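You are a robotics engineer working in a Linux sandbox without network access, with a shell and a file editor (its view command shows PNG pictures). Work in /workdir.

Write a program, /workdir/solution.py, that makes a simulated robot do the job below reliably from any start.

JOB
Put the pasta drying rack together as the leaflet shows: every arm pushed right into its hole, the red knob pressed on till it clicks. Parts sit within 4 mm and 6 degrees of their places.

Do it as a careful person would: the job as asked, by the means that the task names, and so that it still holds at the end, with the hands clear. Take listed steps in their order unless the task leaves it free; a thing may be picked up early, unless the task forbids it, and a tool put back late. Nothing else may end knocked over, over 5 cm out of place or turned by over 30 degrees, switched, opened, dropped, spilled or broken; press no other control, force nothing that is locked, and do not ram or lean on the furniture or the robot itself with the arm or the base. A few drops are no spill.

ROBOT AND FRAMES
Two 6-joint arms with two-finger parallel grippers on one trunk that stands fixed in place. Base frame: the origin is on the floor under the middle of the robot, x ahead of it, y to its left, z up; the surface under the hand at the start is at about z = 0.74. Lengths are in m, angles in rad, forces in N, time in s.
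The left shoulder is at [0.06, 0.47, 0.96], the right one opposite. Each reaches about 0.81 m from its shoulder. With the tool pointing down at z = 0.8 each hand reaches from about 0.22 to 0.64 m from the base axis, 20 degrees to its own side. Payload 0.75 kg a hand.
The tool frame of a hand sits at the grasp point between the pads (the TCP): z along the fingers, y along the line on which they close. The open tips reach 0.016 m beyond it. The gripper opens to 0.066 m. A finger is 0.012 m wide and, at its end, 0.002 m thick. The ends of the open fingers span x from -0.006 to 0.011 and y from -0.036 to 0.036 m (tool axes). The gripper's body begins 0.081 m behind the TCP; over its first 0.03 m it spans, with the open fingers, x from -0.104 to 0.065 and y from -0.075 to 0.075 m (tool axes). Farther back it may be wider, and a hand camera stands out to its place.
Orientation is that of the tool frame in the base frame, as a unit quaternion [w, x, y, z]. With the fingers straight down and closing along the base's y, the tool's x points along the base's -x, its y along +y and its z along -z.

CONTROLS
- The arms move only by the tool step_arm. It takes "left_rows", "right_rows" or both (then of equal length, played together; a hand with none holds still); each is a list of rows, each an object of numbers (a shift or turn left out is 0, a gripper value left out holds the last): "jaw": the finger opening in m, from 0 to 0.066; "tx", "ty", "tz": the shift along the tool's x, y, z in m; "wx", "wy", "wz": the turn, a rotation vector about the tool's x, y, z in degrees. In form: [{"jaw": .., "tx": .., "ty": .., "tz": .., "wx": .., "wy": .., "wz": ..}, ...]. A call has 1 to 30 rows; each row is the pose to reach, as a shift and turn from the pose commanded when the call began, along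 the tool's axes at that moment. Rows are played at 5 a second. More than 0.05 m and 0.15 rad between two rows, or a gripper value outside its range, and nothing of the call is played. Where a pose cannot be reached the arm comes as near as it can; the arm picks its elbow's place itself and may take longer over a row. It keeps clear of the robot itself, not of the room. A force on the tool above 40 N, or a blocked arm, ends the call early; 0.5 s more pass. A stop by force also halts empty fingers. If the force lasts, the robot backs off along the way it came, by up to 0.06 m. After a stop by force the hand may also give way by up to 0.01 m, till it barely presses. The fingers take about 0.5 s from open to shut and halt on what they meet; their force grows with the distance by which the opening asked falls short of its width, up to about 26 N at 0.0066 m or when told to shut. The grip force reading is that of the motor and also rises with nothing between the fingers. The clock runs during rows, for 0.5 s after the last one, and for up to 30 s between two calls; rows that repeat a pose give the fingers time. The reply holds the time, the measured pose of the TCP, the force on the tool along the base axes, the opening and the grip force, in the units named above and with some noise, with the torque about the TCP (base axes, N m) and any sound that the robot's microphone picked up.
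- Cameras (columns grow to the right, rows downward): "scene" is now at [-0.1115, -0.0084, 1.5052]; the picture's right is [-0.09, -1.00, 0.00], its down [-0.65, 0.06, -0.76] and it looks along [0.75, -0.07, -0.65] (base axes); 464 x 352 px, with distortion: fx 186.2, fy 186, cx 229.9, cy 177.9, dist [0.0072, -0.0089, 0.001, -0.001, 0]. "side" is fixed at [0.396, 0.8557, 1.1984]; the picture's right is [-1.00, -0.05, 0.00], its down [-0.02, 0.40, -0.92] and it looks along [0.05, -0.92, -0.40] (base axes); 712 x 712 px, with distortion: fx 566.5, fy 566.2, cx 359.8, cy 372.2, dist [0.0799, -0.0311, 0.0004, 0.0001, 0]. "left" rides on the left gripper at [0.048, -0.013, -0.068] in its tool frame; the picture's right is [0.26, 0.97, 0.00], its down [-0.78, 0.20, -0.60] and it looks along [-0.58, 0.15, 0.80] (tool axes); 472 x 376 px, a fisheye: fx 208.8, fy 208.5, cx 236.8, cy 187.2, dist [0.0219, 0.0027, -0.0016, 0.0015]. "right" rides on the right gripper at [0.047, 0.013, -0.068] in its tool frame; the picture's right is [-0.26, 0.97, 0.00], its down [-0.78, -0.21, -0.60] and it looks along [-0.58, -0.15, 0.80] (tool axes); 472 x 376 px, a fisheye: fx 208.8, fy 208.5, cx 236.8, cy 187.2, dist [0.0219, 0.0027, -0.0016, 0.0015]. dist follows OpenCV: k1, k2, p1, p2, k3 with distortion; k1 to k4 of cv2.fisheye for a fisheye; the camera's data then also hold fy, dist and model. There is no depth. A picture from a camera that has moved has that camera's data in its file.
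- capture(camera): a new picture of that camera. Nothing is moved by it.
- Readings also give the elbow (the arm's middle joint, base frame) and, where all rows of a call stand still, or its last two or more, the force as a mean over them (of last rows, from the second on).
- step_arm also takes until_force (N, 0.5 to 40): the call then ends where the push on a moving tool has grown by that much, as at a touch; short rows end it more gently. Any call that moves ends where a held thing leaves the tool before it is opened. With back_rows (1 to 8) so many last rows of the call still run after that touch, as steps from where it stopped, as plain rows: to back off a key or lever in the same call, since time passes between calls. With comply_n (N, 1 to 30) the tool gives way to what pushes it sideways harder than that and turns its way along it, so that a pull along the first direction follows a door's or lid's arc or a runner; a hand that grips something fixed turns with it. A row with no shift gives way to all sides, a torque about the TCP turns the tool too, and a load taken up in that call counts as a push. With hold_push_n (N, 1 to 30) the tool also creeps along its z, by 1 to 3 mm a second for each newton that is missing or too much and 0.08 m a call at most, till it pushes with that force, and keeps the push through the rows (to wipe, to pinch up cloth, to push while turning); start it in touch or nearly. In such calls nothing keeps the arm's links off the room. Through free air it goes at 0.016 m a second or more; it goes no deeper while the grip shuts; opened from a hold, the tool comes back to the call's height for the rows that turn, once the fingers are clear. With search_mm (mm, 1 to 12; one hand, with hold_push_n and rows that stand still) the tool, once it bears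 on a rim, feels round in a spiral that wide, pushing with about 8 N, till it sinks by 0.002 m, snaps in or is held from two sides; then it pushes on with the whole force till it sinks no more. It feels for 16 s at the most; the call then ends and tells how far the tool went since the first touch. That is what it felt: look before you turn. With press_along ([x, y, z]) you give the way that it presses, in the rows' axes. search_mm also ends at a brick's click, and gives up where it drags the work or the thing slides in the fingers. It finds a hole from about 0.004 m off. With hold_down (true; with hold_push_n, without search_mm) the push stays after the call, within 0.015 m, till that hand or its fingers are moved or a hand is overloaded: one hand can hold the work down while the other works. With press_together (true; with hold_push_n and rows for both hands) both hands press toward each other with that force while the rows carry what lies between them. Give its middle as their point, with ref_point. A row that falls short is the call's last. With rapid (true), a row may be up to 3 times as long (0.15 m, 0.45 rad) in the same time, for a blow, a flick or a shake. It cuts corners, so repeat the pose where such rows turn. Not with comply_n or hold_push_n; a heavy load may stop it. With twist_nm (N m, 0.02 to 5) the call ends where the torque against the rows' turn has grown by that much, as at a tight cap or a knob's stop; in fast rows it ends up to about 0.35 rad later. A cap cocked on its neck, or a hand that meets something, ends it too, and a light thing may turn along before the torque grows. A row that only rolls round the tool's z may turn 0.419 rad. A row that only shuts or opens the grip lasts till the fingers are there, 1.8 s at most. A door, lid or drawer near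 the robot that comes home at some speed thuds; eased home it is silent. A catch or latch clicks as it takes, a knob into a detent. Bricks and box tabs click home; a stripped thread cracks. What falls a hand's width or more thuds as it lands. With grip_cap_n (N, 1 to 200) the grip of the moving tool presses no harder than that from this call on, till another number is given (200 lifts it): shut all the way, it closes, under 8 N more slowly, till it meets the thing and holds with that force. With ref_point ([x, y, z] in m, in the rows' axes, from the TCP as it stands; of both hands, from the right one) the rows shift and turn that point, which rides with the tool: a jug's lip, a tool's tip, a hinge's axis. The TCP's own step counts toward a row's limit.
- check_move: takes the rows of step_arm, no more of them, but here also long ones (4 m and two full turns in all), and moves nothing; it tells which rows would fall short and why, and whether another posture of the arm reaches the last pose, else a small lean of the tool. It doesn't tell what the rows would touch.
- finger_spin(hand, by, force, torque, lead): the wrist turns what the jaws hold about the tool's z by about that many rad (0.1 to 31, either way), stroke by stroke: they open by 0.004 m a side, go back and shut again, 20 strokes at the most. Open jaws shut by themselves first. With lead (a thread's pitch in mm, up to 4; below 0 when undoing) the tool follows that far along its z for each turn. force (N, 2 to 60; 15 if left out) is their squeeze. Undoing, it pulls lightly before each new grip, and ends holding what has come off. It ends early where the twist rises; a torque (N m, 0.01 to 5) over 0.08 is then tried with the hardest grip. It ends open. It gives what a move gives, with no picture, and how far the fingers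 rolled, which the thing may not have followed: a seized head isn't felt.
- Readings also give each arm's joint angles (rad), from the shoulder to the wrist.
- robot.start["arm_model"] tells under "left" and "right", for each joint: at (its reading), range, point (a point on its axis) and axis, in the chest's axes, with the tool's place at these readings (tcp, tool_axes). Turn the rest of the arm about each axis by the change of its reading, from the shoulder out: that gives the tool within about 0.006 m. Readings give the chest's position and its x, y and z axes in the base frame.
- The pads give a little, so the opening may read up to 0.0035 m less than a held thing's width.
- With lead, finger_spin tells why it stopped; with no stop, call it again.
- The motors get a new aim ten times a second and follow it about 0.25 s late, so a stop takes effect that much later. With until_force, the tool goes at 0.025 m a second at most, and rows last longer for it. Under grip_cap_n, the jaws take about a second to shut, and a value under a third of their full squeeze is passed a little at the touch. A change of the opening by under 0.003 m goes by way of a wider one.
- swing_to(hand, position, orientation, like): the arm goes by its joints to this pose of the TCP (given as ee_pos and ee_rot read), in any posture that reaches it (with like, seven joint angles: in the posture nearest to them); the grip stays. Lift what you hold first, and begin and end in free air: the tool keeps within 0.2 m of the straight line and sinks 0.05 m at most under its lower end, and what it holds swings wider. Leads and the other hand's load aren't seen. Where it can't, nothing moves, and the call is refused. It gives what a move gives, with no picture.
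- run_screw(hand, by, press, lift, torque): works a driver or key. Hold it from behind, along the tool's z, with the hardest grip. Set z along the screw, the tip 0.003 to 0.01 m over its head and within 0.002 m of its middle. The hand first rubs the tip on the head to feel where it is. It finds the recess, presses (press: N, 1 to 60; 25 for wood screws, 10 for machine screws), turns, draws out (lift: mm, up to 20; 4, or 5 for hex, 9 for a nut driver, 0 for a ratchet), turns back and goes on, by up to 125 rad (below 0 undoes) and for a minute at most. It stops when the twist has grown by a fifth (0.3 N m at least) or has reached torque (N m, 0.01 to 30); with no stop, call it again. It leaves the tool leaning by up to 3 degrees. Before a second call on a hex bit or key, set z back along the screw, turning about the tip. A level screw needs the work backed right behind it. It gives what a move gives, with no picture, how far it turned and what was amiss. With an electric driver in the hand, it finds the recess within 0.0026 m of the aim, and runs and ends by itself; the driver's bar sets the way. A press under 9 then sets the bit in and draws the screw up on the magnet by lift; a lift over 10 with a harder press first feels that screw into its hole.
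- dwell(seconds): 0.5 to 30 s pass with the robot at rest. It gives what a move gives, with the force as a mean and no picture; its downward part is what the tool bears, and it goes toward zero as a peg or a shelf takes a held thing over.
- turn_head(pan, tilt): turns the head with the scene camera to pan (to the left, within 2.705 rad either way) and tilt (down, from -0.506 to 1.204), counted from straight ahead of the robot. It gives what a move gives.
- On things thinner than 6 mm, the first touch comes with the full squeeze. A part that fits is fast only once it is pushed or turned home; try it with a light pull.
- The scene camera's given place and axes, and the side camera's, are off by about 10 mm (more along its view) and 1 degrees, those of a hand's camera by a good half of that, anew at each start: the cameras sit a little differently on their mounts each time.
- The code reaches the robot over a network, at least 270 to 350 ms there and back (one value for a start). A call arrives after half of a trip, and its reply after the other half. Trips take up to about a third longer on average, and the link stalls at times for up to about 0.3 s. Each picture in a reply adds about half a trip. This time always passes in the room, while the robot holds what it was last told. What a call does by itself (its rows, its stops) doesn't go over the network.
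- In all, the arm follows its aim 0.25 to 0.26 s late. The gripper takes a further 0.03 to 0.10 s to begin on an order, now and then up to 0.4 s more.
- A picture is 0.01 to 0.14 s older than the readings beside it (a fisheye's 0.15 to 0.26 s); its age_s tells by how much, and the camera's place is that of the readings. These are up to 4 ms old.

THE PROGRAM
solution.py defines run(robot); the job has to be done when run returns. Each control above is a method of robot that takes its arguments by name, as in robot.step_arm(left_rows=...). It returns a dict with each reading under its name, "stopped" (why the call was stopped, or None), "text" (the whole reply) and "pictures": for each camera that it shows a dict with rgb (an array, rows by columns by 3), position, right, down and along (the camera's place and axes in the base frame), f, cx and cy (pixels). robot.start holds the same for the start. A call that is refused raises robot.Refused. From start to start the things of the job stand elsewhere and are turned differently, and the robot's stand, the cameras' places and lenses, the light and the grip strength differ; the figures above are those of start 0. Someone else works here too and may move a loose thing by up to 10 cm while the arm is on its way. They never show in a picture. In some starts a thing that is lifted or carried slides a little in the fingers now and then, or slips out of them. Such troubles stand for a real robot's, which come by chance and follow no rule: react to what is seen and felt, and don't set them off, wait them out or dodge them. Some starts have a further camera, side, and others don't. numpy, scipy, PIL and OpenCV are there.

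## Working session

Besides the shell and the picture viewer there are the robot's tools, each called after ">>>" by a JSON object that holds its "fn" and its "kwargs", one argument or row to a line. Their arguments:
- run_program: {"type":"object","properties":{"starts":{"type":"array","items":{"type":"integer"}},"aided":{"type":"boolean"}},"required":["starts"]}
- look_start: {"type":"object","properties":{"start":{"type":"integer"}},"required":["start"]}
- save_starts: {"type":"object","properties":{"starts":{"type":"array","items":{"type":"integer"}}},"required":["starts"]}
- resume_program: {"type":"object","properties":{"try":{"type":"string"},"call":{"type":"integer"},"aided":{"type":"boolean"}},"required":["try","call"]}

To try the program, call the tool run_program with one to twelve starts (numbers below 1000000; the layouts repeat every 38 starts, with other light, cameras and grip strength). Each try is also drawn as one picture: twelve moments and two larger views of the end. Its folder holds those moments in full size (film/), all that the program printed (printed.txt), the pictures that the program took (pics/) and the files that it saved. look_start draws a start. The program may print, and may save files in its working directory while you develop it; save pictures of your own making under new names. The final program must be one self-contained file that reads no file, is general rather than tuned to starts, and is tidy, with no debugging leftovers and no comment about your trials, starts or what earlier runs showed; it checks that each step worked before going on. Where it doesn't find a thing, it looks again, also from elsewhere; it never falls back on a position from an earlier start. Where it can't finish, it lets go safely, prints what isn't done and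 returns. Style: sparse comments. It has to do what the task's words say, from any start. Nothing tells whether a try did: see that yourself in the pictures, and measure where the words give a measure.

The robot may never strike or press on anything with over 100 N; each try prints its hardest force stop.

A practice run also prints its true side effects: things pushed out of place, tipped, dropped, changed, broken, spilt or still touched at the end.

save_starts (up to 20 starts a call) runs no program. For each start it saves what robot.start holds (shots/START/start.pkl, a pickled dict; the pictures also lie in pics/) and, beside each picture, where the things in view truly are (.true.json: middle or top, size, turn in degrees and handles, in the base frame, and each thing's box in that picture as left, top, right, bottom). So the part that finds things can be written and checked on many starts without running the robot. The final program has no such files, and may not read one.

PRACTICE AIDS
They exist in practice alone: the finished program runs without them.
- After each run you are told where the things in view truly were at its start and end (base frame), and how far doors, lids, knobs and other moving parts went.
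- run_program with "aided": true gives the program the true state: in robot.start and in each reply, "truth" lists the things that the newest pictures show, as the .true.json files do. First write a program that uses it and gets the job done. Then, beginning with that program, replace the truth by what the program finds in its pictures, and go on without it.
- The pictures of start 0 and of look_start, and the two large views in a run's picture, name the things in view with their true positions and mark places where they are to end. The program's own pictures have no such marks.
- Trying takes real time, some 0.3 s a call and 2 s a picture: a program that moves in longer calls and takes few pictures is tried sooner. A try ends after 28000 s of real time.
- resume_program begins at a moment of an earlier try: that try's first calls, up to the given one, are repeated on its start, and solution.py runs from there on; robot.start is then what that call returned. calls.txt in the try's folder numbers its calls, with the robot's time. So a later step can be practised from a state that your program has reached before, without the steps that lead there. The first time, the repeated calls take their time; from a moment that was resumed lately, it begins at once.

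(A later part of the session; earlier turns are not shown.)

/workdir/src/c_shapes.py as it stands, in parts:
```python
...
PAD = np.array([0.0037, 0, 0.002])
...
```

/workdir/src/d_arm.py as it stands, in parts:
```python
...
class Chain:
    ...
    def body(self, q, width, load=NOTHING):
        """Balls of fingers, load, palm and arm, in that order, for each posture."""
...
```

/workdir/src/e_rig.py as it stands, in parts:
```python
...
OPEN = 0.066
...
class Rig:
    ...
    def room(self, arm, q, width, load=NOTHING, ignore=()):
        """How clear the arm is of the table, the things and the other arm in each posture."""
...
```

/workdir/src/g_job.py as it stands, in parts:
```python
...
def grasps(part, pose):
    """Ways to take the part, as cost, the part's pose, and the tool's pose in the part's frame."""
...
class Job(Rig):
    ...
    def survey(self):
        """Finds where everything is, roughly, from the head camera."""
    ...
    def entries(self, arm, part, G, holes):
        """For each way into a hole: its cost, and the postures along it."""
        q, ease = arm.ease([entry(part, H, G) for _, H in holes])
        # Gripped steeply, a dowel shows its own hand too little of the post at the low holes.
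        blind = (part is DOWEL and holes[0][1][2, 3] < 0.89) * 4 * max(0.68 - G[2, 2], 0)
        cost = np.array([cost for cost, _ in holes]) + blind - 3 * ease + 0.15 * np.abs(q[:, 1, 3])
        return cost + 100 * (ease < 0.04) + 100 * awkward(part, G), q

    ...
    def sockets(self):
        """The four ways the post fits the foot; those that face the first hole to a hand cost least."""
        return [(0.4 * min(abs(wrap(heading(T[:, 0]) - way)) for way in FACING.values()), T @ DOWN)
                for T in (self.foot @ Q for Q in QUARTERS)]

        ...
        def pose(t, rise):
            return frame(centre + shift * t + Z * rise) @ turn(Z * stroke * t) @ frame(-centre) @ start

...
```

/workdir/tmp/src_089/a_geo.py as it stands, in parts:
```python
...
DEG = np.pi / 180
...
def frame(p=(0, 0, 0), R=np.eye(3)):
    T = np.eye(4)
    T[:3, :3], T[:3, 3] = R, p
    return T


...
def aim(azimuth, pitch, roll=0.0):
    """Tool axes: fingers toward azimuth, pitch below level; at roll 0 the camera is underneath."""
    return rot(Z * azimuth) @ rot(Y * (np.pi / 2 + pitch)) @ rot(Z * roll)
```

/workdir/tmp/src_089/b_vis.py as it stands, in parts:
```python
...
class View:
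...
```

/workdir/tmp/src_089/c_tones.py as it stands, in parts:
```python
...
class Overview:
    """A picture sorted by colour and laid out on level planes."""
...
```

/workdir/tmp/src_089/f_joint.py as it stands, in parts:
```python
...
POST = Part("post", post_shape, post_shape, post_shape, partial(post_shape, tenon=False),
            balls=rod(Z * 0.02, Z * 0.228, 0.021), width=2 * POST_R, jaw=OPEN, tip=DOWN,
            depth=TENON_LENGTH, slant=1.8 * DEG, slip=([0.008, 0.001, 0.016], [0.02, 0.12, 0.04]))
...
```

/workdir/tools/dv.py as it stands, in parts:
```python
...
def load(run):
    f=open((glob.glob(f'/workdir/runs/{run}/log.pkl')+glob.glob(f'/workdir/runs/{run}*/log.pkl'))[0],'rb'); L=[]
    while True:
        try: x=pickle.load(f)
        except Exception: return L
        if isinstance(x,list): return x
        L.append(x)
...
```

View /workdir/runs/093_start1187/film.png

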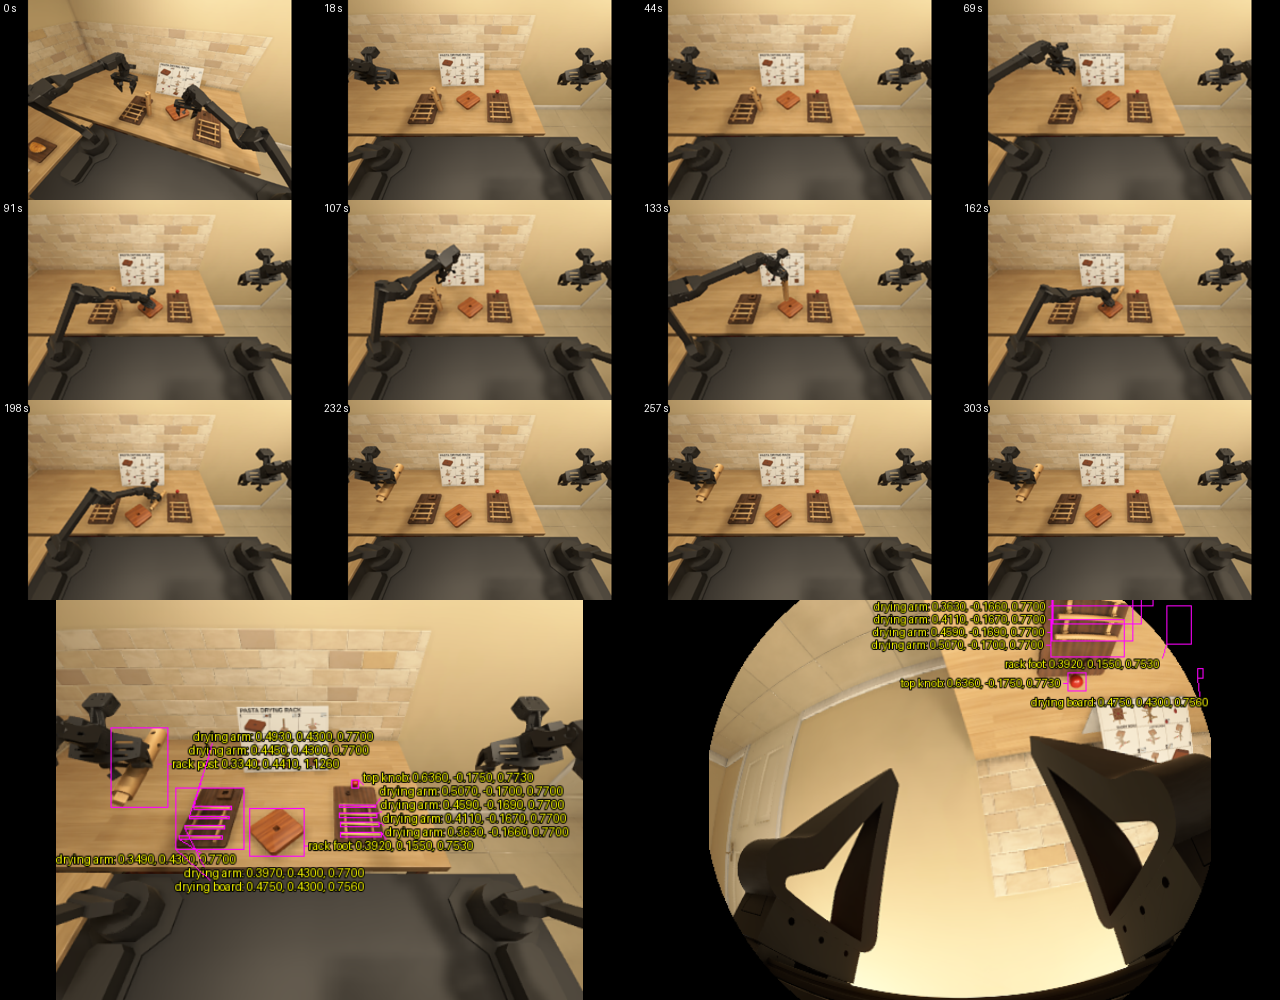

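```bash
cd /workdir && cat > tmp/r19.py <<'E'
exec(open('tools/dv.py').read())
L=load('093_start1193'); S=pickle.load(open('/workdir/runs/093_start1193/states.pkl','rb')); print({k:pickle.loads(v)[0] for k,v in S.items()})
name,a,st=pickle.loads(S[max(k for k in S if k<124)])
class R: start=L[0][2]; Refused=Exception
j=Job(R); arms=st.pop('arms'); j.__dict__.update(st)
for arm,d in zip(j.arms,arms): arm.__dict__.update(d)
j.park=lambda *a:None
def ov(pan=0):
    v=View(L[124][2]['pictures']['scene']); v.pose=frame(j.skew)@v.pose; return Overview(v)
j.overview=ov; j.survey(); arm=j.left
for c in (148,151,161,163,165,167,168):
    j.state=L[c][2]
    if 'left_ee_pos' not in j.state: continue
    b=arm.body(arm.q,OPEN)[0]; k=(b[:,2]-b[:,3]).argmin()
    print(c,L[c][0],'room %.3f'%j.room(arm,arm.q,OPEN,ignore=('other arm','post 0'))[0],'lowest ball',k,len(b),b[k],arm.pose[:3,3])
lying=frame([.6,.2,.76],aim(0,0))
for cost,T,G in grasps(POST,lying):
    h,ang=(G@frame(PAD))[2,3],np.arccos(G[2,2])/DEG
    if abs(G[1,2])>1e-3 and abs(G[0,2])>1e-3: continue
    if not any(abs(h-x)<.005 for x in(.105,.15,.195)): continue
    c,q=j.entries(arm,POST,G,j.sockets())
    print('h %.3f ang %.0f'%(h,ang),c.round(1),j.room(arm,q[:,2],OPEN,ignore=('other arm','post 0')).round(3))
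E
python3 tmp/r19.py
```

```text
{0: 'prepare', 9: 'g', 37: 'place_foot', 38: 'set_post', 225: 'stand_clear'}
148 swing_to room 0.065 lowest ball 30 41 [0.4102 0.1804 0.8749 0.035 ] [0.4773 0.0193 0.9716]
151 step_arm room 0.022 lowest ball 30 41 [0.4115 0.1927 0.8309 0.035 ] [0.4796 0.0321 0.9285]
161 step_arm room 0.002 lowest ball 30 41 [0.4117 0.1948 0.809  0.035 ] [0.4798 0.0344 0.9066]
163 step_arm room -0.008 lowest ball 30 41 [0.4115 0.1949 0.7977 0.035 ] [0.4792 0.0351 0.897 ]
165 step_arm room -0.008 lowest ball 30 41 [0.4121 0.1945 0.7974 0.035 ] [0.4796 0.0349 0.8971]
167 step_arm room -0.009 lowest ball 30 41 [0.4129 0.1956 0.7974 0.035 ] [0.481  0.0361 0.8975]
168 step_arm room -0.014 lowest ball 30 41 [0.4025 0.2224 0.7895 0.035 ] [0.4633 0.065  0.8975]
h 0.152 ang 125 [102.2 103.7   0.1   0. ] [ 0.    -0.001  0.04   0.095]
h 0.151 ang 115 [102.3 103.9  -0.   -0. ] [-0.007 -0.007  0.035  0.078]
h 0.152 ang 135 [102.1 103.3 100.2  -0.3] [0.006 0.005 0.042 0.096]
h 0.151 ang 105 [102.4 104.1   0.   -0.2] [-0.016 -0.013  0.027  0.07 ]
h 0.150 ang 95 [102.5 104.3 100.3   0. ] [-0.021 -0.02   0.016  0.053]
h 0.152 ang 145 [101.9 103.  100.4  -0.5] [0.012 0.01  0.039 0.09 ]
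h 0.150 ang 85 [102.6 104.4 100.5   0.3] [-0.029 -0.027  0.002  0.044]
h 0.149 ang 75 [102.6 104.5 100.9   0.4] [-0.036 -0.033 -0.014  0.031]
h 0.148 ang 60 [102.7 104.4 101.7   0.6] [-0.047 -0.043 -0.033  0.01 ]
h 0.148 ang 45 [102.6 104.1 102.  101.2] [-0.056 -0.052 -0.04  -0.033]
h 0.197 ang 125 [102.4 103.8 100.3  -0.1] [0.01  0.008 0.046 0.105]
h 0.196 ang 115 [102.5 104.1 100.2  -0.1] [0.003 0.002 0.044 0.095]
h 0.197 ang 135 [102.3 103.5 100.5  -0.4] [0.016 0.014 0.044 0.103]
h 0.196 ang 105 [102.5 104.2   0.   -0.2] [-0.004 -0.005  0.038  0.084]
h 0.195 ang 95 [102.5 104.3  -0.   -0.1] [-0.014 -0.012  0.03   0.064]
h 0.197 ang 145 [102.1 103.2 100.6  -0.2] [0.022 0.019 0.028 0.096]
h 0.195 ang 85 [102.5 104.4 100.2   0.1] [-0.019 -0.018  0.019  0.057]
h 0.194 ang 75 [102.5 104.4 100.5   0.3] [-0.027 -0.025  0.006  0.059]
h 0.194 ang 60 [102.5 104.2 101.    0.4] [-0.038 -0.035 -0.018  0.048]
h 0.193 ang 45 [102.4 103.9 101.7   0.8] [-0.047 -0.044 -0.037  0.012]
h 0.107 ang 125 [102.1 103.5  -0.1   0.1] [-0.01  -0.01   0.031  0.064]
h 0.106 ang 115 [102.2 103.8   0.1  -0. ] [-0.016 -0.016  0.023  0.05 ]
h 0.107 ang 135 [101.9 103.2   0.   -0.1] [-0.004 -0.004  0.035  0.063]
h 0.106 ang 105 [102.4 104.1 100.3  -0.2] [-0.024 -0.022  0.012  0.033]
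h 0.105 ang 95 [102.6 104.3 100.6   0.2] [-0.031 -0.028 -0.002  0.016]
h 0.107 ang 145 [101.7 102.8 100.2  -0.4] [0.002 0.001 0.035 0.062]
h 0.105 ang 85 [102.7 104.5 101.    0.4] [-0.038 -0.035 -0.02  -0.001]
h 0.104 ang 75 [102.8 104.6 101.7   0.5] [-0.045 -0.041 -0.03  -0.014]
h 0.103 ang 60 [102.9 104.6 101.9 101. ] [-0.056 -0.051 -0.036 -0.035]
h 0.103 ang 45 [102.9 104.3 102.2 101.6] [-0.065 -0.054 -0.064 -0.078]
```

```bash
cd /workdir && ls && cat build.sh && cat src/g_job.py
```

```text
__pycache__
build.sh
exp
pics
runs
shots
solution.py
src
start0
tmp
tools
#!/bin/sh
# usage: build.sh [experiment]
if [ -n "$1" ]; then cat src/*.py exp/dev.py exp/$1.py > solution.py; else cat src/*.py > solution.py; fi
python -m py_compile solution.py
# ---------------------------------------------------------------- the job

TRIES = 10
MAKESHIFT = 15  # the cost of a grasp that serves only to lay a part down better
HOME = np.array([0.465, 0])
SEAT, CROWN = frame(-Z * TENON_LENGTH), frame(Z * (POST_LENGTH - PEG_LENGTH - PEG_END))
FACING = {"left": 105 * DEG, "right": -105 * DEG}
ALL_ROUND = np.arange(24) * 15 * DEG
FOOT_VIEWS = (0, 55, 0.36), (-45, 50, 0.3), (0, 30, 0.3), (45, 45, 0.3), (20, 70, 0.28)
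FROM_ABOVE = [aim(*angles * DEG)
              for angles in lattice(range(0, 360, 15), (47, 58, 72, 88), (-25, 0, 25, 155, 180, 205))]


@dataclass
class Spot:
    """Where a part seems to be."""
    name: str
    pose: np.ndarray


def cheapest(options):
    return min(options, key=lambda option: option[0])


def grasps(part, pose):
    """Ways to take the part, as cost, the part's pose, and the tool's pose in the part's frame."""
    standing = pose[2, 2] > 0.9
    if part is KNOB and not standing:
        for R in FROM_ABOVE:
            G, slope = frame(R=pose[:3, :3].T @ R), abs(R[2, 1])
            cost = 2 * abs(G[2, 1]) + 3 * slope + 2 * max(G[2, 2] - 0.3, 0) + 10 * (abs(G[2, 1]) > 0.55)
            yield cost, pose, G @ frame(-PAD - Z * (0.005 + 0.02 * slope))
        return
    if part is DOWEL:
        heights, angles = (0.015, 0.005, 0.025), (45, 55, 65)
    elif part is STRAY:
        heights, angles = (0, 0.012, -0.012, 0.024, -0.024), (75, 65, 85, 55)
    elif standing:
        heights, angles = (0.2 if part is POST else 0.001,), (145, 135, 125, 155, 115, 105, 95)
    else:
        heights, angles = (0.15, 0.18, 0.12, 0.195, 0.105, 0.225, 0.04), (125, 115, 135, 105, 95, 145, 85, 75, 60, 45)
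    back = 0.005 if part is KNOB else 0.003
    ends, roll = ((np.eye(4),), 0) if part in (POST, KNOB) else ((np.eye(4), DOWN), np.pi)
    for end, height, (rank, angle) in itertools.product(ends, heights, enumerate(angles)):
        T, off = pose @ end, abs(height - heights[0])
        for way in ALL_ROUND if standing else heading(-T[2]) + np.array([0, -15, 15] if part is POST else [0]) * DEG:
            G = frame(Z * height) @ turn(Z * way) @ turn(Y * angle * DEG) @ turn(Z * roll)
            yield 0.1 * rank + 25 * off + MAKESHIFT * (off > 0.05), T, G @ frame(-PAD - Z * back)


def entry(part, H, G):
    return [H @ frame(Z * d) @ inv(part.tip) @ G for d in (-0.055 if part is POST else -0.035, 0, part.depth + 0.012)]


def vantage(target, azimuth, elevation, distance):
    """The tool's pose that shows target just clear of the fingertips."""
    R = aim(azimuth, elevation + 19 * DEG)
    return frame(target - distance * aim(azimuth, elevation)[:, 2], R) @ frame([-0.048, 0, 0.068])


class Job(Rig):
    def __init__(self, robot):
        super().__init__(robot)
        self.skew, self.foot, self.rack, self.count = np.zeros(3), None, None, 0
        self.scene, self.old_streaks, self.pan, self.crowned = None, 0, None, False
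        self.spots, self.vacated, self.tried, self.blocked = {}, [], [], []

    def holder(self):
        return next((arm for arm in self.arms if arm.part), None)

    def park(self, *arms):
        for arm in sorted(arms or self.arms, key=lambda arm: -arm.pose[2, 3]):
            T = frame(np.array([0.33, -0.44, 1.13]) * arm.flip, aim(0, 55 * DEG))
            if norm(gap(arm.pose, T)[:3]) > 0.03:
                arm.travel(arm.inverse(T)[0][0, 0])

    def prepare(self):
        for arm in self.arms:
            arm.rise()
        self.park()
        for arm in self.arms:
            arm.grip(OPEN)
            if self.tries:
                arm.slide(arm.pose @ turn(X * 0.12 * (self.tries - 4.5)))
            if arm.mount is None and not arm.calibrate():
                raise Trouble(f"the {arm.side} camera doesn't show its fingers")

    # -------------------------------------------------------- looking

    def register(self):
        """Measures the errors of the joints' readings and of the head camera by looking at the foot from many sides."""
        self.skew, sights = np.zeros(3), []
        self.survey()
        posts = [spot.pose[1, 3] for spot in self.spots[POST][:1]]
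        for arm in self.arms[::-1] if posts and posts[0] > self.foot[1, 3] else self.arms:
            for azimuth, elevation, distance in FOOT_VIEWS:
                centre = self.foot[:3, 3]
                with suppress(Trouble):
                    self.watch(arm, centre, heading(centre - arm.shoulder) + azimuth * DEG, elevation * DEG, distance)
                    sights.append((arm, arm.q, inv(arm.forward(arm.q)) @ self.see_foot(arm, True)[1]))
            self.park()
        if min(sum(sight[0] is arm for sight in sights) for arm in self.arms) < 2:
            raise Unseen("the foot wasn't seen often enough")

        def misfit(x):
            foot = frame([x[12], x[13], 0]) @ self.foot @ turn(Z * x[14])
            errors = dict(zip(self.arms, (x[:6], x[6:12])))
            gaps = [gap(foot, arm.forward(q + errors[arm]) @ T) / np.repeat([0.002, 0.012], 3) for arm, q, T in sights]
            return np.concatenate(gaps + [x[:12] / np.tile([0.03, 0.012, 0.015, 0.05, 0.035, 0.035], 2)])

        fit = least_squares(misfit, np.zeros(15), loss="soft_l1", x_scale=0.01)
        if np.abs(fit.fun).max() > 6:
            raise Trouble("the looks at the foot don't agree")
        for arm, error in zip(self.arms, (fit.x[:6], fit.x[6:12])):
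            arm.error = arm.error + error
        self.skew += np.r_[fit.x[12:14], 0]

    def overview(self, pan=0):
        if pan != self.pan:
            self.call("turn_head", pan=pan, tilt=0.85)
            self.pan = pan
        view = View(self.picture("scene"))
        view.pose = frame(self.skew) @ view.pose
        return Overview(view)

    def other_views(self):
        yield from (self.overview(pan) for pan in (0.5, -0.5))
        for arm, x in itertools.product(self.arms, (0.4, 0.65)):
            target = np.array([x, -0.2, TABLE]) * arm.flip
            with suppress(Trouble):
                self.watch(arm, target, heading(target - arm.shoulder), 60 * DEG, 0.38)
                scene = Overview(arm.look())
                self.park()
                yield scene

    def seek(self, name):
        """Places of a thing that haven't failed twice, looking from elsewhere if the head shows none."""
        for scene in itertools.chain([self.scene], self.other_views()):
            found = [T for T in scene.find(name, self.known()) if self.failures(T) < 2]
            if found:
                return found
        self.tried.clear()
        raise Unseen(f"no {name} was found")

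    def survey(self):
        """Finds where everything is, roughly, from the head camera."""
        self.park()
        self.scene = self.overview()
        self.slabs = [(T, (0.155, 0.095)) for T in self.scene.boards]
        self.bodies = {f"rails {k}": placed(T, RAILS) for k, T in enumerate(self.scene.boards)}
        if self.rack is None:
            self.slabs += [(T @ HOLDER, (0.033, 0.033)) for T in self.scene.boards if T[1, 3] > 0]
        else:
            self.note_rack(self.rack)
        for part, used in ((POST, self.rack is not None), (DOWEL, self.count == len(HOLES)), (KNOB, self.crowned)):
            held = part is not DOWEL and any(arm.part is part for arm in self.arms)
            self.note_spots(part, [] if used or held else self.scene.find(part.name, NOTHING))
        if self.missing():
            self.scene.old_streaks = self.old_streaks
        else:
            self.old_streaks = cv2.dilate(self.scene.streaks, np.ones((3, 3)))
        self.note_spots(STRAY, self.scene.strays(self.known()) if self.missing() else [])
        self.foot = self.seek("foot")[0]
        self.slabs.insert(0, (self.foot, (FOOT_HALF, FOOT_HALF)))
        if self.rack is not None and norm(self.foot[:2, 3] - self.rack[:2, 3]) > 0.02:
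            self.note_rack(frame(np.r_[self.foot[:2, 3], self.rack[2, 3]], self.rack[:3, :3]))

    def note_spots(self, part, poses):
        self.spots[part] = [Spot(f"{part.name} {k}", T) for k, T in enumerate(poses)]
        wide = part.balls + [0, 0, 0, 0.008 * (part is KNOB)]
        for spot in self.spots[part][:len(HOLES) if part is DOWEL else 1]:
            self.bodies[spot.name] = placed(spot.pose, wide)

    def known(self):
        return np.vstack([NOTHING] + [balls + [0, 0, 0, 0.01 * (name == "rack")]
                                      for name, balls in self.bodies.items() if not name.startswith("stray")])

    def missing(self):
        """Whether an arm is neither in the rack, nor in a rest, nor in a hand."""
        return self.rack is not None and self.count + len(self.spots[DOWEL]) + bool(self.holder()) < len(HOLES)

    def promising(self, part):
        return any(self.failures(spot.pose) < 2 for spot in self.spots[part])

    def candidates(self, part):
        if not self.promising(part):
            self.note_spots(part, self.seek(part.name))
        return self.spots[part]

    def failures(self, T):
        return sum(norm(T[:3, 3] - p) < 0.025 for p in self.tried)

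    def correct(self, shift, near, radius):
        """Moves the things round near by the error that a closer look has shown."""
        for name, balls in self.bodies.items():
            if name != "rack" and norm(balls[:, :3].mean(0) - near) < radius:
                self.bodies[name] = balls + np.r_[shift, 0]
        self.slabs = [(frame(shift * (norm(T[:3, 3] - near) < radius)) @ T, half) for T, half in self.slabs]

    def note_rack(self, T):
        self.rack = T
        arms = [placed(H, rod(Z * 0.005, -Z * 0.117, 0.007)) for H in HOLES[:self.count]]
        knob = [placed(CROWN, KNOB.balls)] * self.crowned
        self.bodies["rack"] = placed(T, np.vstack([POST.balls] + arms + knob))

    def rack_shape(self, eye):
        return rack_shape(eye, self.count)

    def see_rack(self, arm, yaw=0.06):
        view = arm.look()
        T = view.search(self.rack_shape, self.rack, view.doubt(self.rack, 0.01, yaw)).pose
        fit = locate(view, self.rack_shape, *view.whirl(self.rack_shape, T, 6), "rack")
        self.note_rack(view.upright(fit.pose, FOOT_TOP - TENON_LENGTH))
        return fit.pose

    def see_site(self, arm):
        seen = self.see_rack(arm)
        return self.rack, seen

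    def recognise(self, view, part, T):
        if part is POST:
            lying = T[2, 2] < 0.9
            cov = view.doubt(T, 0.02) + spread(0, [0.08, 0.08, 0], Z * 0.12) * lying
            T = locate(view, plain_post_shape, T, cov, "post", True).pose
            ways = [T, T @ frame(Z * (POST_LENGTH + TENON_LENGTH)) @ DOWN] if lying else [T]
            best = max((view.whirl(post_shape, T) for T in ways), key=lambda way: view.refine(post_shape, *way).score)
            return locate(view, post_shape, *best, "post").pose
        if part is KNOB:
            ball = view.search(knob_shape, T, view.doubt(T, 0.012, 0.05) + spread(0.003, 0)).pose
            return respun(locate(view, knob_shape, *view.tumble(knob_shape, ball), "knob").pose, T)
        cov = view.doubt(T, 0.012, 0.05) + spread([0.008, 0.008, 0.015], [0.08, 0.08, 0]) * (part is STRAY)
        return respun(locate(view, part.loose_shape, T, cov, part.name, True).pose, T)

    def watch(self, arm, target, azimuth, elevation, distance, keep_off=NOTHING):
        """Takes the camera as near to the wanted view of target as it can get with room to spare."""
        tilts = [e for e in np.arange(-30, 41, 10) * DEG if e >= 0 or elevation + e > 28 * DEG]
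        changes = lattice(np.arange(-60, 61, 10) * DEG, tilts, distance * np.array([0, 0.14, 0.28]))
        poses = [[vantage(target, azimuth + a, elevation + e, distance + d)] for a, e, d in changes]
        q, ease = (np.concatenate(x) for x in zip(arm.ease(poses, 0), arm.ease(poses, 1)))
        q, cost = q[ease > 0.04, 0], (np.tile(np.abs(changes) @ [1, 1.2, 8], 2) - ease)[ease > 0.04]
        self.bodies["other hand"] = keep_off
        try:
            room = self.room(arm, q, OPEN, ignore=("other arm",)) if len(q) else np.zeros(0)
            if not (room > 0.012).any():
                raise Trouble(f"the {arm.side} hand has nowhere to look from")
            cost += 60 * (0.03 - room).clip(0) + 100 * (room <= 0.012) + 0.04 * np.abs(q - arm.q).sum(1)
        finally:
            del self.bodies["other hand"]
        if arm.elbow_room(q[cost.argmin()]) < 0.04:
            self.park(self.other(arm))
        arm.travel(q[cost.argmin()], OPEN)

    # -------------------------------------------------------- taking and leaving

    def entries(self, arm, part, G, holes):
        """For each way into a hole: its cost, and the postures along it."""
        q, ease = arm.ease([entry(part, H, G) for _, H in holes])
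        # Gripped steeply, a dowel shows its own hand too little of the post at the low holes.
        blind = (part is DOWEL and holes[0][1][2, 3] < 0.89) * 4 * max(0.68 - G[2, 2], 0)
        cost = np.array([cost for cost, _ in holes]) + blind - 3 * ease + 0.15 * np.abs(q[:, 1, 3])
        return cost + 100 * (ease < 0.04) + 100 * awkward(part, G), q

    def plan(self, arm, part, spot, holes):
        """The best grasp that the arm can reach and bring to a hole: cost, part's pose, grasp, posture before it."""
        options = list(grasps(part, spot.pose))
        q, ease = arm.ease([[T @ G @ frame(-Z * 0.04), T @ G, frame(Z * 0.05) @ T @ G] for _, T, G in options])
        best, fallen = (100, None, None, None), part is POST and spot.pose[2, 2] < 0.9
        variety = np.random.default_rng(self.tries).random(len(options)) * 0.4 * (self.tries > 1)
        for k in np.flatnonzero(ease > 0.04):
            cost, T, G = options[k]
            cost += 0.15 * abs(q[k, 1, 3]) - 3 * ease[k] + variety[k]
            cost += 8 * fallen * sum(norm((T @ G)[:3, 3] - p) < 0.022 for p in self.blocked)
            if holes:
                limit = 5 if part is KNOB else MAKESHIFT if fallen else 200
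                cost += min(self.entries(arm, part, G, holes)[0].min(), limit)
            if cost < best[0]:
                room = self.room(arm, q[k], part.jaw, ignore=(spot.name, "other arm")).min()
                off_rack = spacing(arm.body(q[k], part.jaw), self.bodies.get("rack", NOTHING)).min()
                cost += (300 if fallen else 60) * max(0.004 - room, 0) + 100 * (room < -0.012)
                cost += 10 * max(0.04 - off_rack, 0)
                best = cheapest([best, (cost, T, G, q[k, 0])])
        return best

    def close_on(self, arm, part, shape, T, G):
        """Homes in on the part from a little way off, and grips it."""
        for far in (True, False):
            view = arm.look()
            pose = locate(view, shape, T, view.doubt(T, 0.002), part.name, far).pose
< truncated lines 306-447 >
            self.skew = self.skew + shift
            self.correct(shift, foot[:3, 3], np.inf)
        self.foot = foot
        return foot, fit.pose

    def work_place(self):
        """The place for the foot that suits both arms best, with a clear way to it and room to turn."""
        start = self.foot[:3, 3]
        places = lattice(np.arange(0.38, 0.6, 0.01), np.arange(-0.14, 0.15, 0.01), [FOOT_TOP])
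        ways = start + (places - start)[:, None] * np.linspace(0.3, 1, 8)[:, None]
        room = {f"board {k}": norm((np.abs(apply(inv(T), ways)[..., :2]) - half).clip(0), axis=2)
                for k, (T, half) in enumerate(self.slabs[1:])}
        room.update({name: norm(ways[..., None, :2] - balls[:, :2], axis=3).min(2) - 0.02
                     for name, balls in self.bodies.items() if name != "rack"})
        cost = norm((places[:, :2] - HOME) * [1.5, 1], axis=1)
        cost += 10 * (0.126 - np.min([*room.values(), np.ones(ways.shape[:2])], 0)).clip(0).max(1)
        lasting = [r[:, -1] for name, r in room.items() if not name.startswith("post")]
        return places[np.argmin(cost + 0.5 * (0.17 - np.min([*lasting, np.ones(len(places))], 0)).clip(0))]

    def astray(self):
        return (self.work_place() - self.rack[:3, 3]) * [1, 1, 0]

    def place_foot(self):
        """Slides the foot until the head sees it where both hands can work at it."""
        self.survey()
        for _ in range(3):
            shift = self.work_place() - self.foot[:3, 3]
            if self.holder() or norm(shift) < 0.04:
                return
            self.draw_foot(shift)
            self.survey()

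    def draw_foot(self, shift):
        """Slides the foot by the fingertips in its socket, if a hand has room for that and finds it still in place."""
        choices, socket = [], self.foot[:3, 3] - Z * 0.009
        for arm, pitch, swerve in itertools.product(self.arms, (75, 65, 55, 48, 42), (0, -25, 25, -50, 50)):
            # Fingers that reach far steepen on the way back, so that the wrist stays bent.
            way, pitches = heading(socket - arm.shoulder) + swerve * DEG, np.linspace(pitch, max(pitch, 65), 5) * DEG
            track = [frame(socket + (shift + unit(shift) * 0.008) * t, aim(way, pitches[min(k, 4)]))
                     @ frame([-PAD[0], 0, -0.016]) for k, t in enumerate(np.linspace(0, 1, 9))]
            q, ease = arm.ease([[frame(Z * 0.06) @ track[0], *track, frame(Z * 0.05) @ track[-1]]])
            room = spacing(arm.body(q[0], 0), self.known()).min()
            cost = 0.01 * (abs(swerve) - pitch) + 0.3 * (pitch < 50) - 2 * ease[0] + 40 * max(0.04 - room, 0)
            choices.append((cost + 100 * (ease[0] < 0.03 or room < 0.015), arm, q[0, 0], inv(self.foot) @ track))
        cost, arm, q, track = cheapest(choices)
        if cost > 50:
            return
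        arm.travel(q, OPEN)
        track = self.see_foot(arm)[1] @ track
        if norm((self.foot[:3, 3] - socket)[:2]) > 0.02 or arm.trace(track, arm.q) is None:
            return
        arm.grip(0)
        arm.slide(frame(Z * 0.02) @ track[0])
        arm.settle(frame(Z * 0.018) @ track[0], 0.002)
        arm.slide(track[0], step=0.005, free=False)
        arm.slide(*track[1:], step=0.006, free=False)
        arm.slide(frame(-unit(shift) * 0.003) @ arm.pose, frame(Z * 0.05) @ arm.pose, free=False)
        arm.grip(OPEN)

    def sockets(self):
        """The four ways the post fits the foot; those that face the first hole to a hand cost least."""
        return [(0.4 * min(abs(wrap(heading(T[:, 0]) - way)) for way in FACING.values()), T @ DOWN)
                for T in (self.foot @ Q for Q in QUARTERS)]

    def set_post(self):
        self.place_foot()
        arm = self.holder() or self.fetch_any(POST, self.sockets())
        watcher, site, seen, hole = self.bring(arm, self.sockets, self.see_foot, 100 * DEG, 35 * DEG, 0.165)
        joint = Joint(arm, watcher, foot_shape, site, seen, hole)
        if not joint.drive(joint.enter()):
            joint.back_off(0.03)
            raise Trouble("the post wouldn't go right in")
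        self.let_go(arm, POST)
        self.bodies["post"] = placed(site @ hole @ DOWN @ SEAT, POST.balls)
        seat = joint.last @ hole @ DOWN @ SEAT
        x = gap(seat, locate(watcher.look(), self.rack_shape, seat, spread(0.005, 0.04), "post", True).pose)
        if abs(x[2]) > 0.004 or norm(x[:2]) > 0.007:
            raise Trouble("the post isn't down in the foot")
        self.note_rack(site @ hole @ DOWN @ SEAT)

    def turn_rack(self, angle):
        """Turns the rack by the top of its post, as far as one stroke allows, and walks it toward its place."""
        options, tracks, height = [], [], 0.231 if self.count > 6 else 0.224
        pitches = (50, 40, 60) if self.count else (50, 40, 60, 30)  # flat reaches farthest, but needs a bare post
        for share, (rank, pitch), way in itertools.product((1, 0.7, 0.5, 0.3, 0.15), enumerate(pitches), ALL_ROUND):
            G = turn(Z * way) @ frame([-0.004, 0, height], aim(0, pitch * DEG)) @ frame(-PAD)
            stroke = angle * share + np.sign(angle) * 5 * DEG
            track = [self.rack @ turn(Z * a) @ G for a in np.linspace(0, stroke, 9)]
            tracks.append([frame(Z * 0.02) @ track[0] @ frame(-Z * 0.06)] + track + [track[-1] @ frame(-Z * 0.05)])
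            options.append((2 * (1 - share) + 0.1 * rank, G, stroke))
        choices = []
        for arm in (arm for arm in self.arms if not arm.part):
            q, ease = arm.ease(tracks)
            choices += [(options[k][0] - 2 * ease[k] + 0.1 * np.abs(q[k, :, 3]).max(), arm, q[k, 0], *options[k][1:])
                        for k in np.flatnonzero(ease > 0.1)]
        if not choices:
            raise Trouble("the rack is out of reach")
        _, arm, q, G, stroke = cheapest(choices)
        arm.travel(q, OPEN)
        T = self.see_rack(arm)
        arm.slide(T @ G @ frame(-Z * 0.035))
        self.close_on(arm, POST, self.rack_shape, T, G)
        start, centre, astray = arm.pose, (arm.pose @ inv(G))[:3, 3], self.astray()
        shift = unit(astray) * min(norm(astray), 0.012 * abs(stroke))

        def pose(t, rise):
            return frame(centre + shift * t + Z * rise) @ turn(Z * stroke * t) @ frame(-centre) @ start

        # Rising as it turns, the tenon takes weight off the foot; else the post would slip between the pads.
        rise, eased = 0.002 + min(0.008 * abs(stroke), 0.01), 1 - 3 * DEG / abs(stroke)
        try:
            arm.slide(*[pose(t, 0.002 + (rise - 0.002) * t) for t in np.linspace(0, 1, 25)],
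                      *[pose(eased, rise * t) for t in (1, 0.5, 0, 0)], free=False)
        finally:
            made = rotvec(arm.pose @ inv(start))[2]
            followed = np.sign(made) * max(abs(made) - 3 * DEG, 0)
            self.note_rack(frame(shift * made / stroke) @ self.rack @ turn(Z * followed))
            self.let_go(arm, POST)
        self.see_rack(arm, 0.12)

    def needed_turn(self, arm, i):
        """How far to turn the rack so that the arm can work at hole i."""
        G = inv(arm.held) if arm.part else next(grasps(DOWEL, frame(R=aim(0, 0))))[2]
        off = wrap(FACING[arm.side] - heading(-(self.rack @ HOLES[i])[:, 2]))
        angles = np.r_[0, off + np.arange(-40, 41, 5) * DEG]
        ease = arm.ease([entry(DOWEL, self.rack @ turn(Z * a) @ HOLES[i], G) for a in angles])[1]
        if abs(off) < 28 * DEG and ease[0] > 0.1:
            return 0
        near = np.minimum(np.minimum(ease[1:-2], ease[2:-1]), ease[3:])
        angle = angles[2:-1][np.argmax(near - 0.25 * np.abs(angles[2:-1] - off))]
        return angle if abs(angle) > 8 * DEG else 0

    def face(self, arm, i):
        for k in range(10):
            angle = self.needed_turn(arm, i)
            if not angle and (arm.part or k > 4 or norm(self.astray() * [1.5, 1, 0]) < 0.06):
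                return
            self.turn_rack(angle or np.pi / 2)
            self.park()
        raise Trouble("the rack wouldn't turn")

    def bores(self, i):
        return [(0, self.rack @ HOLES[i])]

    def fetch_dowel(self, i):
        options, spots = [], self.candidates(DOWEL)
        for arm in self.arms:
            angle = self.needed_turn(arm, i)
            holes = [(0, self.rack @ turn(Z * angle) @ HOLES[i])]
            for spot in spots:
                cost = self.plan(arm, DOWEL, spot, holes)[0] + abs(angle) + 3 * self.failures(spot.pose)
                options.append((cost, arm, spot))
        cost, arm, spot = cheapest(options)
        if cost > 50:
            self.tried += [spot.pose[:3, 3] for spot in spots]
            raise Trouble("no loose arm is within reach")
        self.face(arm, i)
        self.fetch(arm, DOWEL, spot, self.bores(i))
        return arm

    def insert_dowel(self, i):
        arm = self.holder() or self.fetch_dowel(i)
        if awkward(arm.part, inv(arm.held)):
            raise Stuck("the arm sits badly in the fingers")
        if self.entries(arm, DOWEL, inv(arm.held), self.bores(i))[0][0] > 50 or self.tries > 1:
            self.face(arm, i)
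        watcher, site, seen, hole = self.bring(arm, partial(self.bores, i), self.see_site, 80 * DEG, 8 * DEG, 0.15)
        joint = Joint(arm, watcher, partial(rack_shape, count=i), site, seen, hole)
        joint.stroke(joint.enter())
        self.count = i + 1
        self.note_rack(self.rack)
        self.let_go(arm, DOWEL)

    def gauge(self, arm, i):
        """How deep arm i sits in its hole, and its pose."""
        view = arm.look()
        H = locate(view, self.rack_shape, self.rack, view.doubt(self.rack, 0.008, 0.06), "rack", True).pose @ HOLES[i]
        cov = spread([0.0015, 0.0015, 0.008], [0.05, 0.02, 0.01], Z * 0.06)
        T = locate(view, DOWEL.sunk_shape, H @ frame(Z * (0.022 - DOWEL_HALF)), cov, f"arm {i + 1}", True).pose
        return apply(inv(H) @ T, Z * DOWEL_HALF)[2], respun(T, H)

    def seat_dowel(self, i):
        """Measures arm i from where it can be gripped, and strokes it on while it stands proud."""
        T, options = self.rack @ HOLES[i] @ frame(Z * (HOLE_DEPTH - DOWEL_HALF)), []
        for arm, angle in itertools.product(self.arms, (45, 55, 65)):
            G = turn(Y * angle * DEG) @ turn(Z * np.pi) @ frame(-PAD)
            back = 0.05 + 0.01 * (self.tries % 3)
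            q, ease = arm.ease([[T @ G @ frame(-Z * back), T @ G, T @ frame(Z * 0.015) @ G]])
            options.append((norm(q[0, 0] - arm.q) + 0.05 * angle + 100 * (ease[0] < 0.02), arm, G, q[0, 0]))
        cost, arm, G, q = cheapest(options)
        if cost > 50:
            raise Trouble(f"arm {i + 1} is out of reach")
        arm.travel(q, DOWEL.jaw)
        for aside in (0, 0.001, -0.001):
            depth, T = self.gauge(arm, i)
            if depth > 0.0271 - 0.0003 * min(self.tries, 5):
                return
            T = T @ frame(Y * aside)
            arm.slide(T @ G @ frame(-Z * 0.015))
            arm.settle(T @ G)
            arm.grip(DOWEL.width + 0.007)
            arm.grip(0, 1)
            with suppress(Trouble):
                arm.nudge(*np.outer(np.linspace(0.002, HOLE_DEPTH + 0.014 - depth, 9), T[:3, 2]))
            self.let_go(arm, DOWEL)
        raise Trouble(f"arm {i + 1} wouldn't go right in")

    def set_dowel(self, i):
        self.survey()
        worth_seeking = self.promising(STRAY) or (not self.promising(DOWEL) and self.tries % 2)
        if self.missing() and not self.holder() and worth_seeking:
            self.put_back(self.fetch_any(STRAY, []))
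            self.survey()
        if self.count == i or len(self.spots[DOWEL]) > 7 - i:
            self.count = i
            self.insert_dowel(i)
        self.seat_dowel(i)

    def crowns(self):
        return [(0, self.rack @ frame(Z * POST_LENGTH) @ turn(Z * a) @ DOWN) for a in ALL_ROUND]

    def press_knob(self):
        arm = self.holder() or self.fetch_any(KNOB, self.crowns())
        watcher, site, seen, hole = self.bring(arm, self.crowns, self.see_site, 105 * DEG, 15 * DEG, 0.145)
        joint = Joint(arm, watcher, self.rack_shape, site, seen, hole)
        joint.enter()
        if not joint.press():
            raise Trouble("the knob didn't click")
        self.crowned = True
        self.note_rack(self.rack)
        self.let_go(arm, KNOB)
        return watcher

    def set_knob(self):
        self.survey()
        if self.crowned:
            watcher = self.arms[self.tries % 2]
            top = apply(self.rack, Z * POST_LENGTH)
            self.watch(watcher, top, heading(top - watcher.shoulder), 20 * DEG, 0.16)
        else:
            watcher = self.press_knob()
        view = watcher.look()
        crown = locate(view, self.rack_shape, self.rack, view.doubt(self.rack, 0.01, 0.06), "rack", True).pose @ CROWN
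        knob = locate(view, KNOB.sunk_shape, crown, spread([0.001, 0.001, 0.004], 0.03), "knob on the post", True).pose
        if gap(crown, knob)[2] > 0.005:
            raise Trouble("the knob stands proud")

    # -------------------------------------------------------- carrying on after trouble

    def withdraw(self, arm):
        """Takes a hand that is close to something a little way up or back, whichever gives more room."""
        poses = [frame(Z * up) @ arm.pose @ frame(-Z * back)
                 for up, back in ((0, 0), (0.03, 0.03), (0, 0.04), (0.04, 0))]
        ways = [(T, arm.trace([T], arm.q)) for T in poses]
        rooms = [(min(self.room(arm, q, arm.width, arm.load)[0], 0.03), T) for T, q in ways if q is not None]
        T = max(rooms, key=lambda option: option[0], default=(0, poses[0]))[1]
        if T is not poses[0]:
            arm.slide(T)

    def recover(self, trouble):
        for arm in self.arms:
            if arm.part and arm.width < arm.part.width - 0.007:
                arm.part = None
            with suppress(Trouble):
                if not arm.part:
                    arm.grip(max(arm.width, DOWEL.jaw))
                self.withdraw(arm)
        if self.holder() and (isinstance(trouble, Stuck) or self.tries == 3):
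            with suppress(Trouble):
                self.put_back(self.holder())
        if self.tries == 4:
            self.tried.clear()

    def attempt(self, step):
        for self.tries in range(TRIES):
            try:
                return step()
            except (Trouble, ValueError) as trouble:
                self.recover(trouble)
                if self.tries == TRIES - 1:
                    raise Trouble(trouble)

    def stand_clear(self):
        if self.holder():
            self.put_back(self.holder())
        self.park()

    def agenda(self):
        steps = {"readying the hands": self.prepare, "finding the foot": self.register,
                 "placing the foot": self.place_foot, "fitting the post": self.set_post}
        steps.update({f"fitting arm {i + 1}": partial(self.set_dowel, i) for i in range(len(HOLES))})
        return {**steps, "pressing on the knob": self.set_knob}
```

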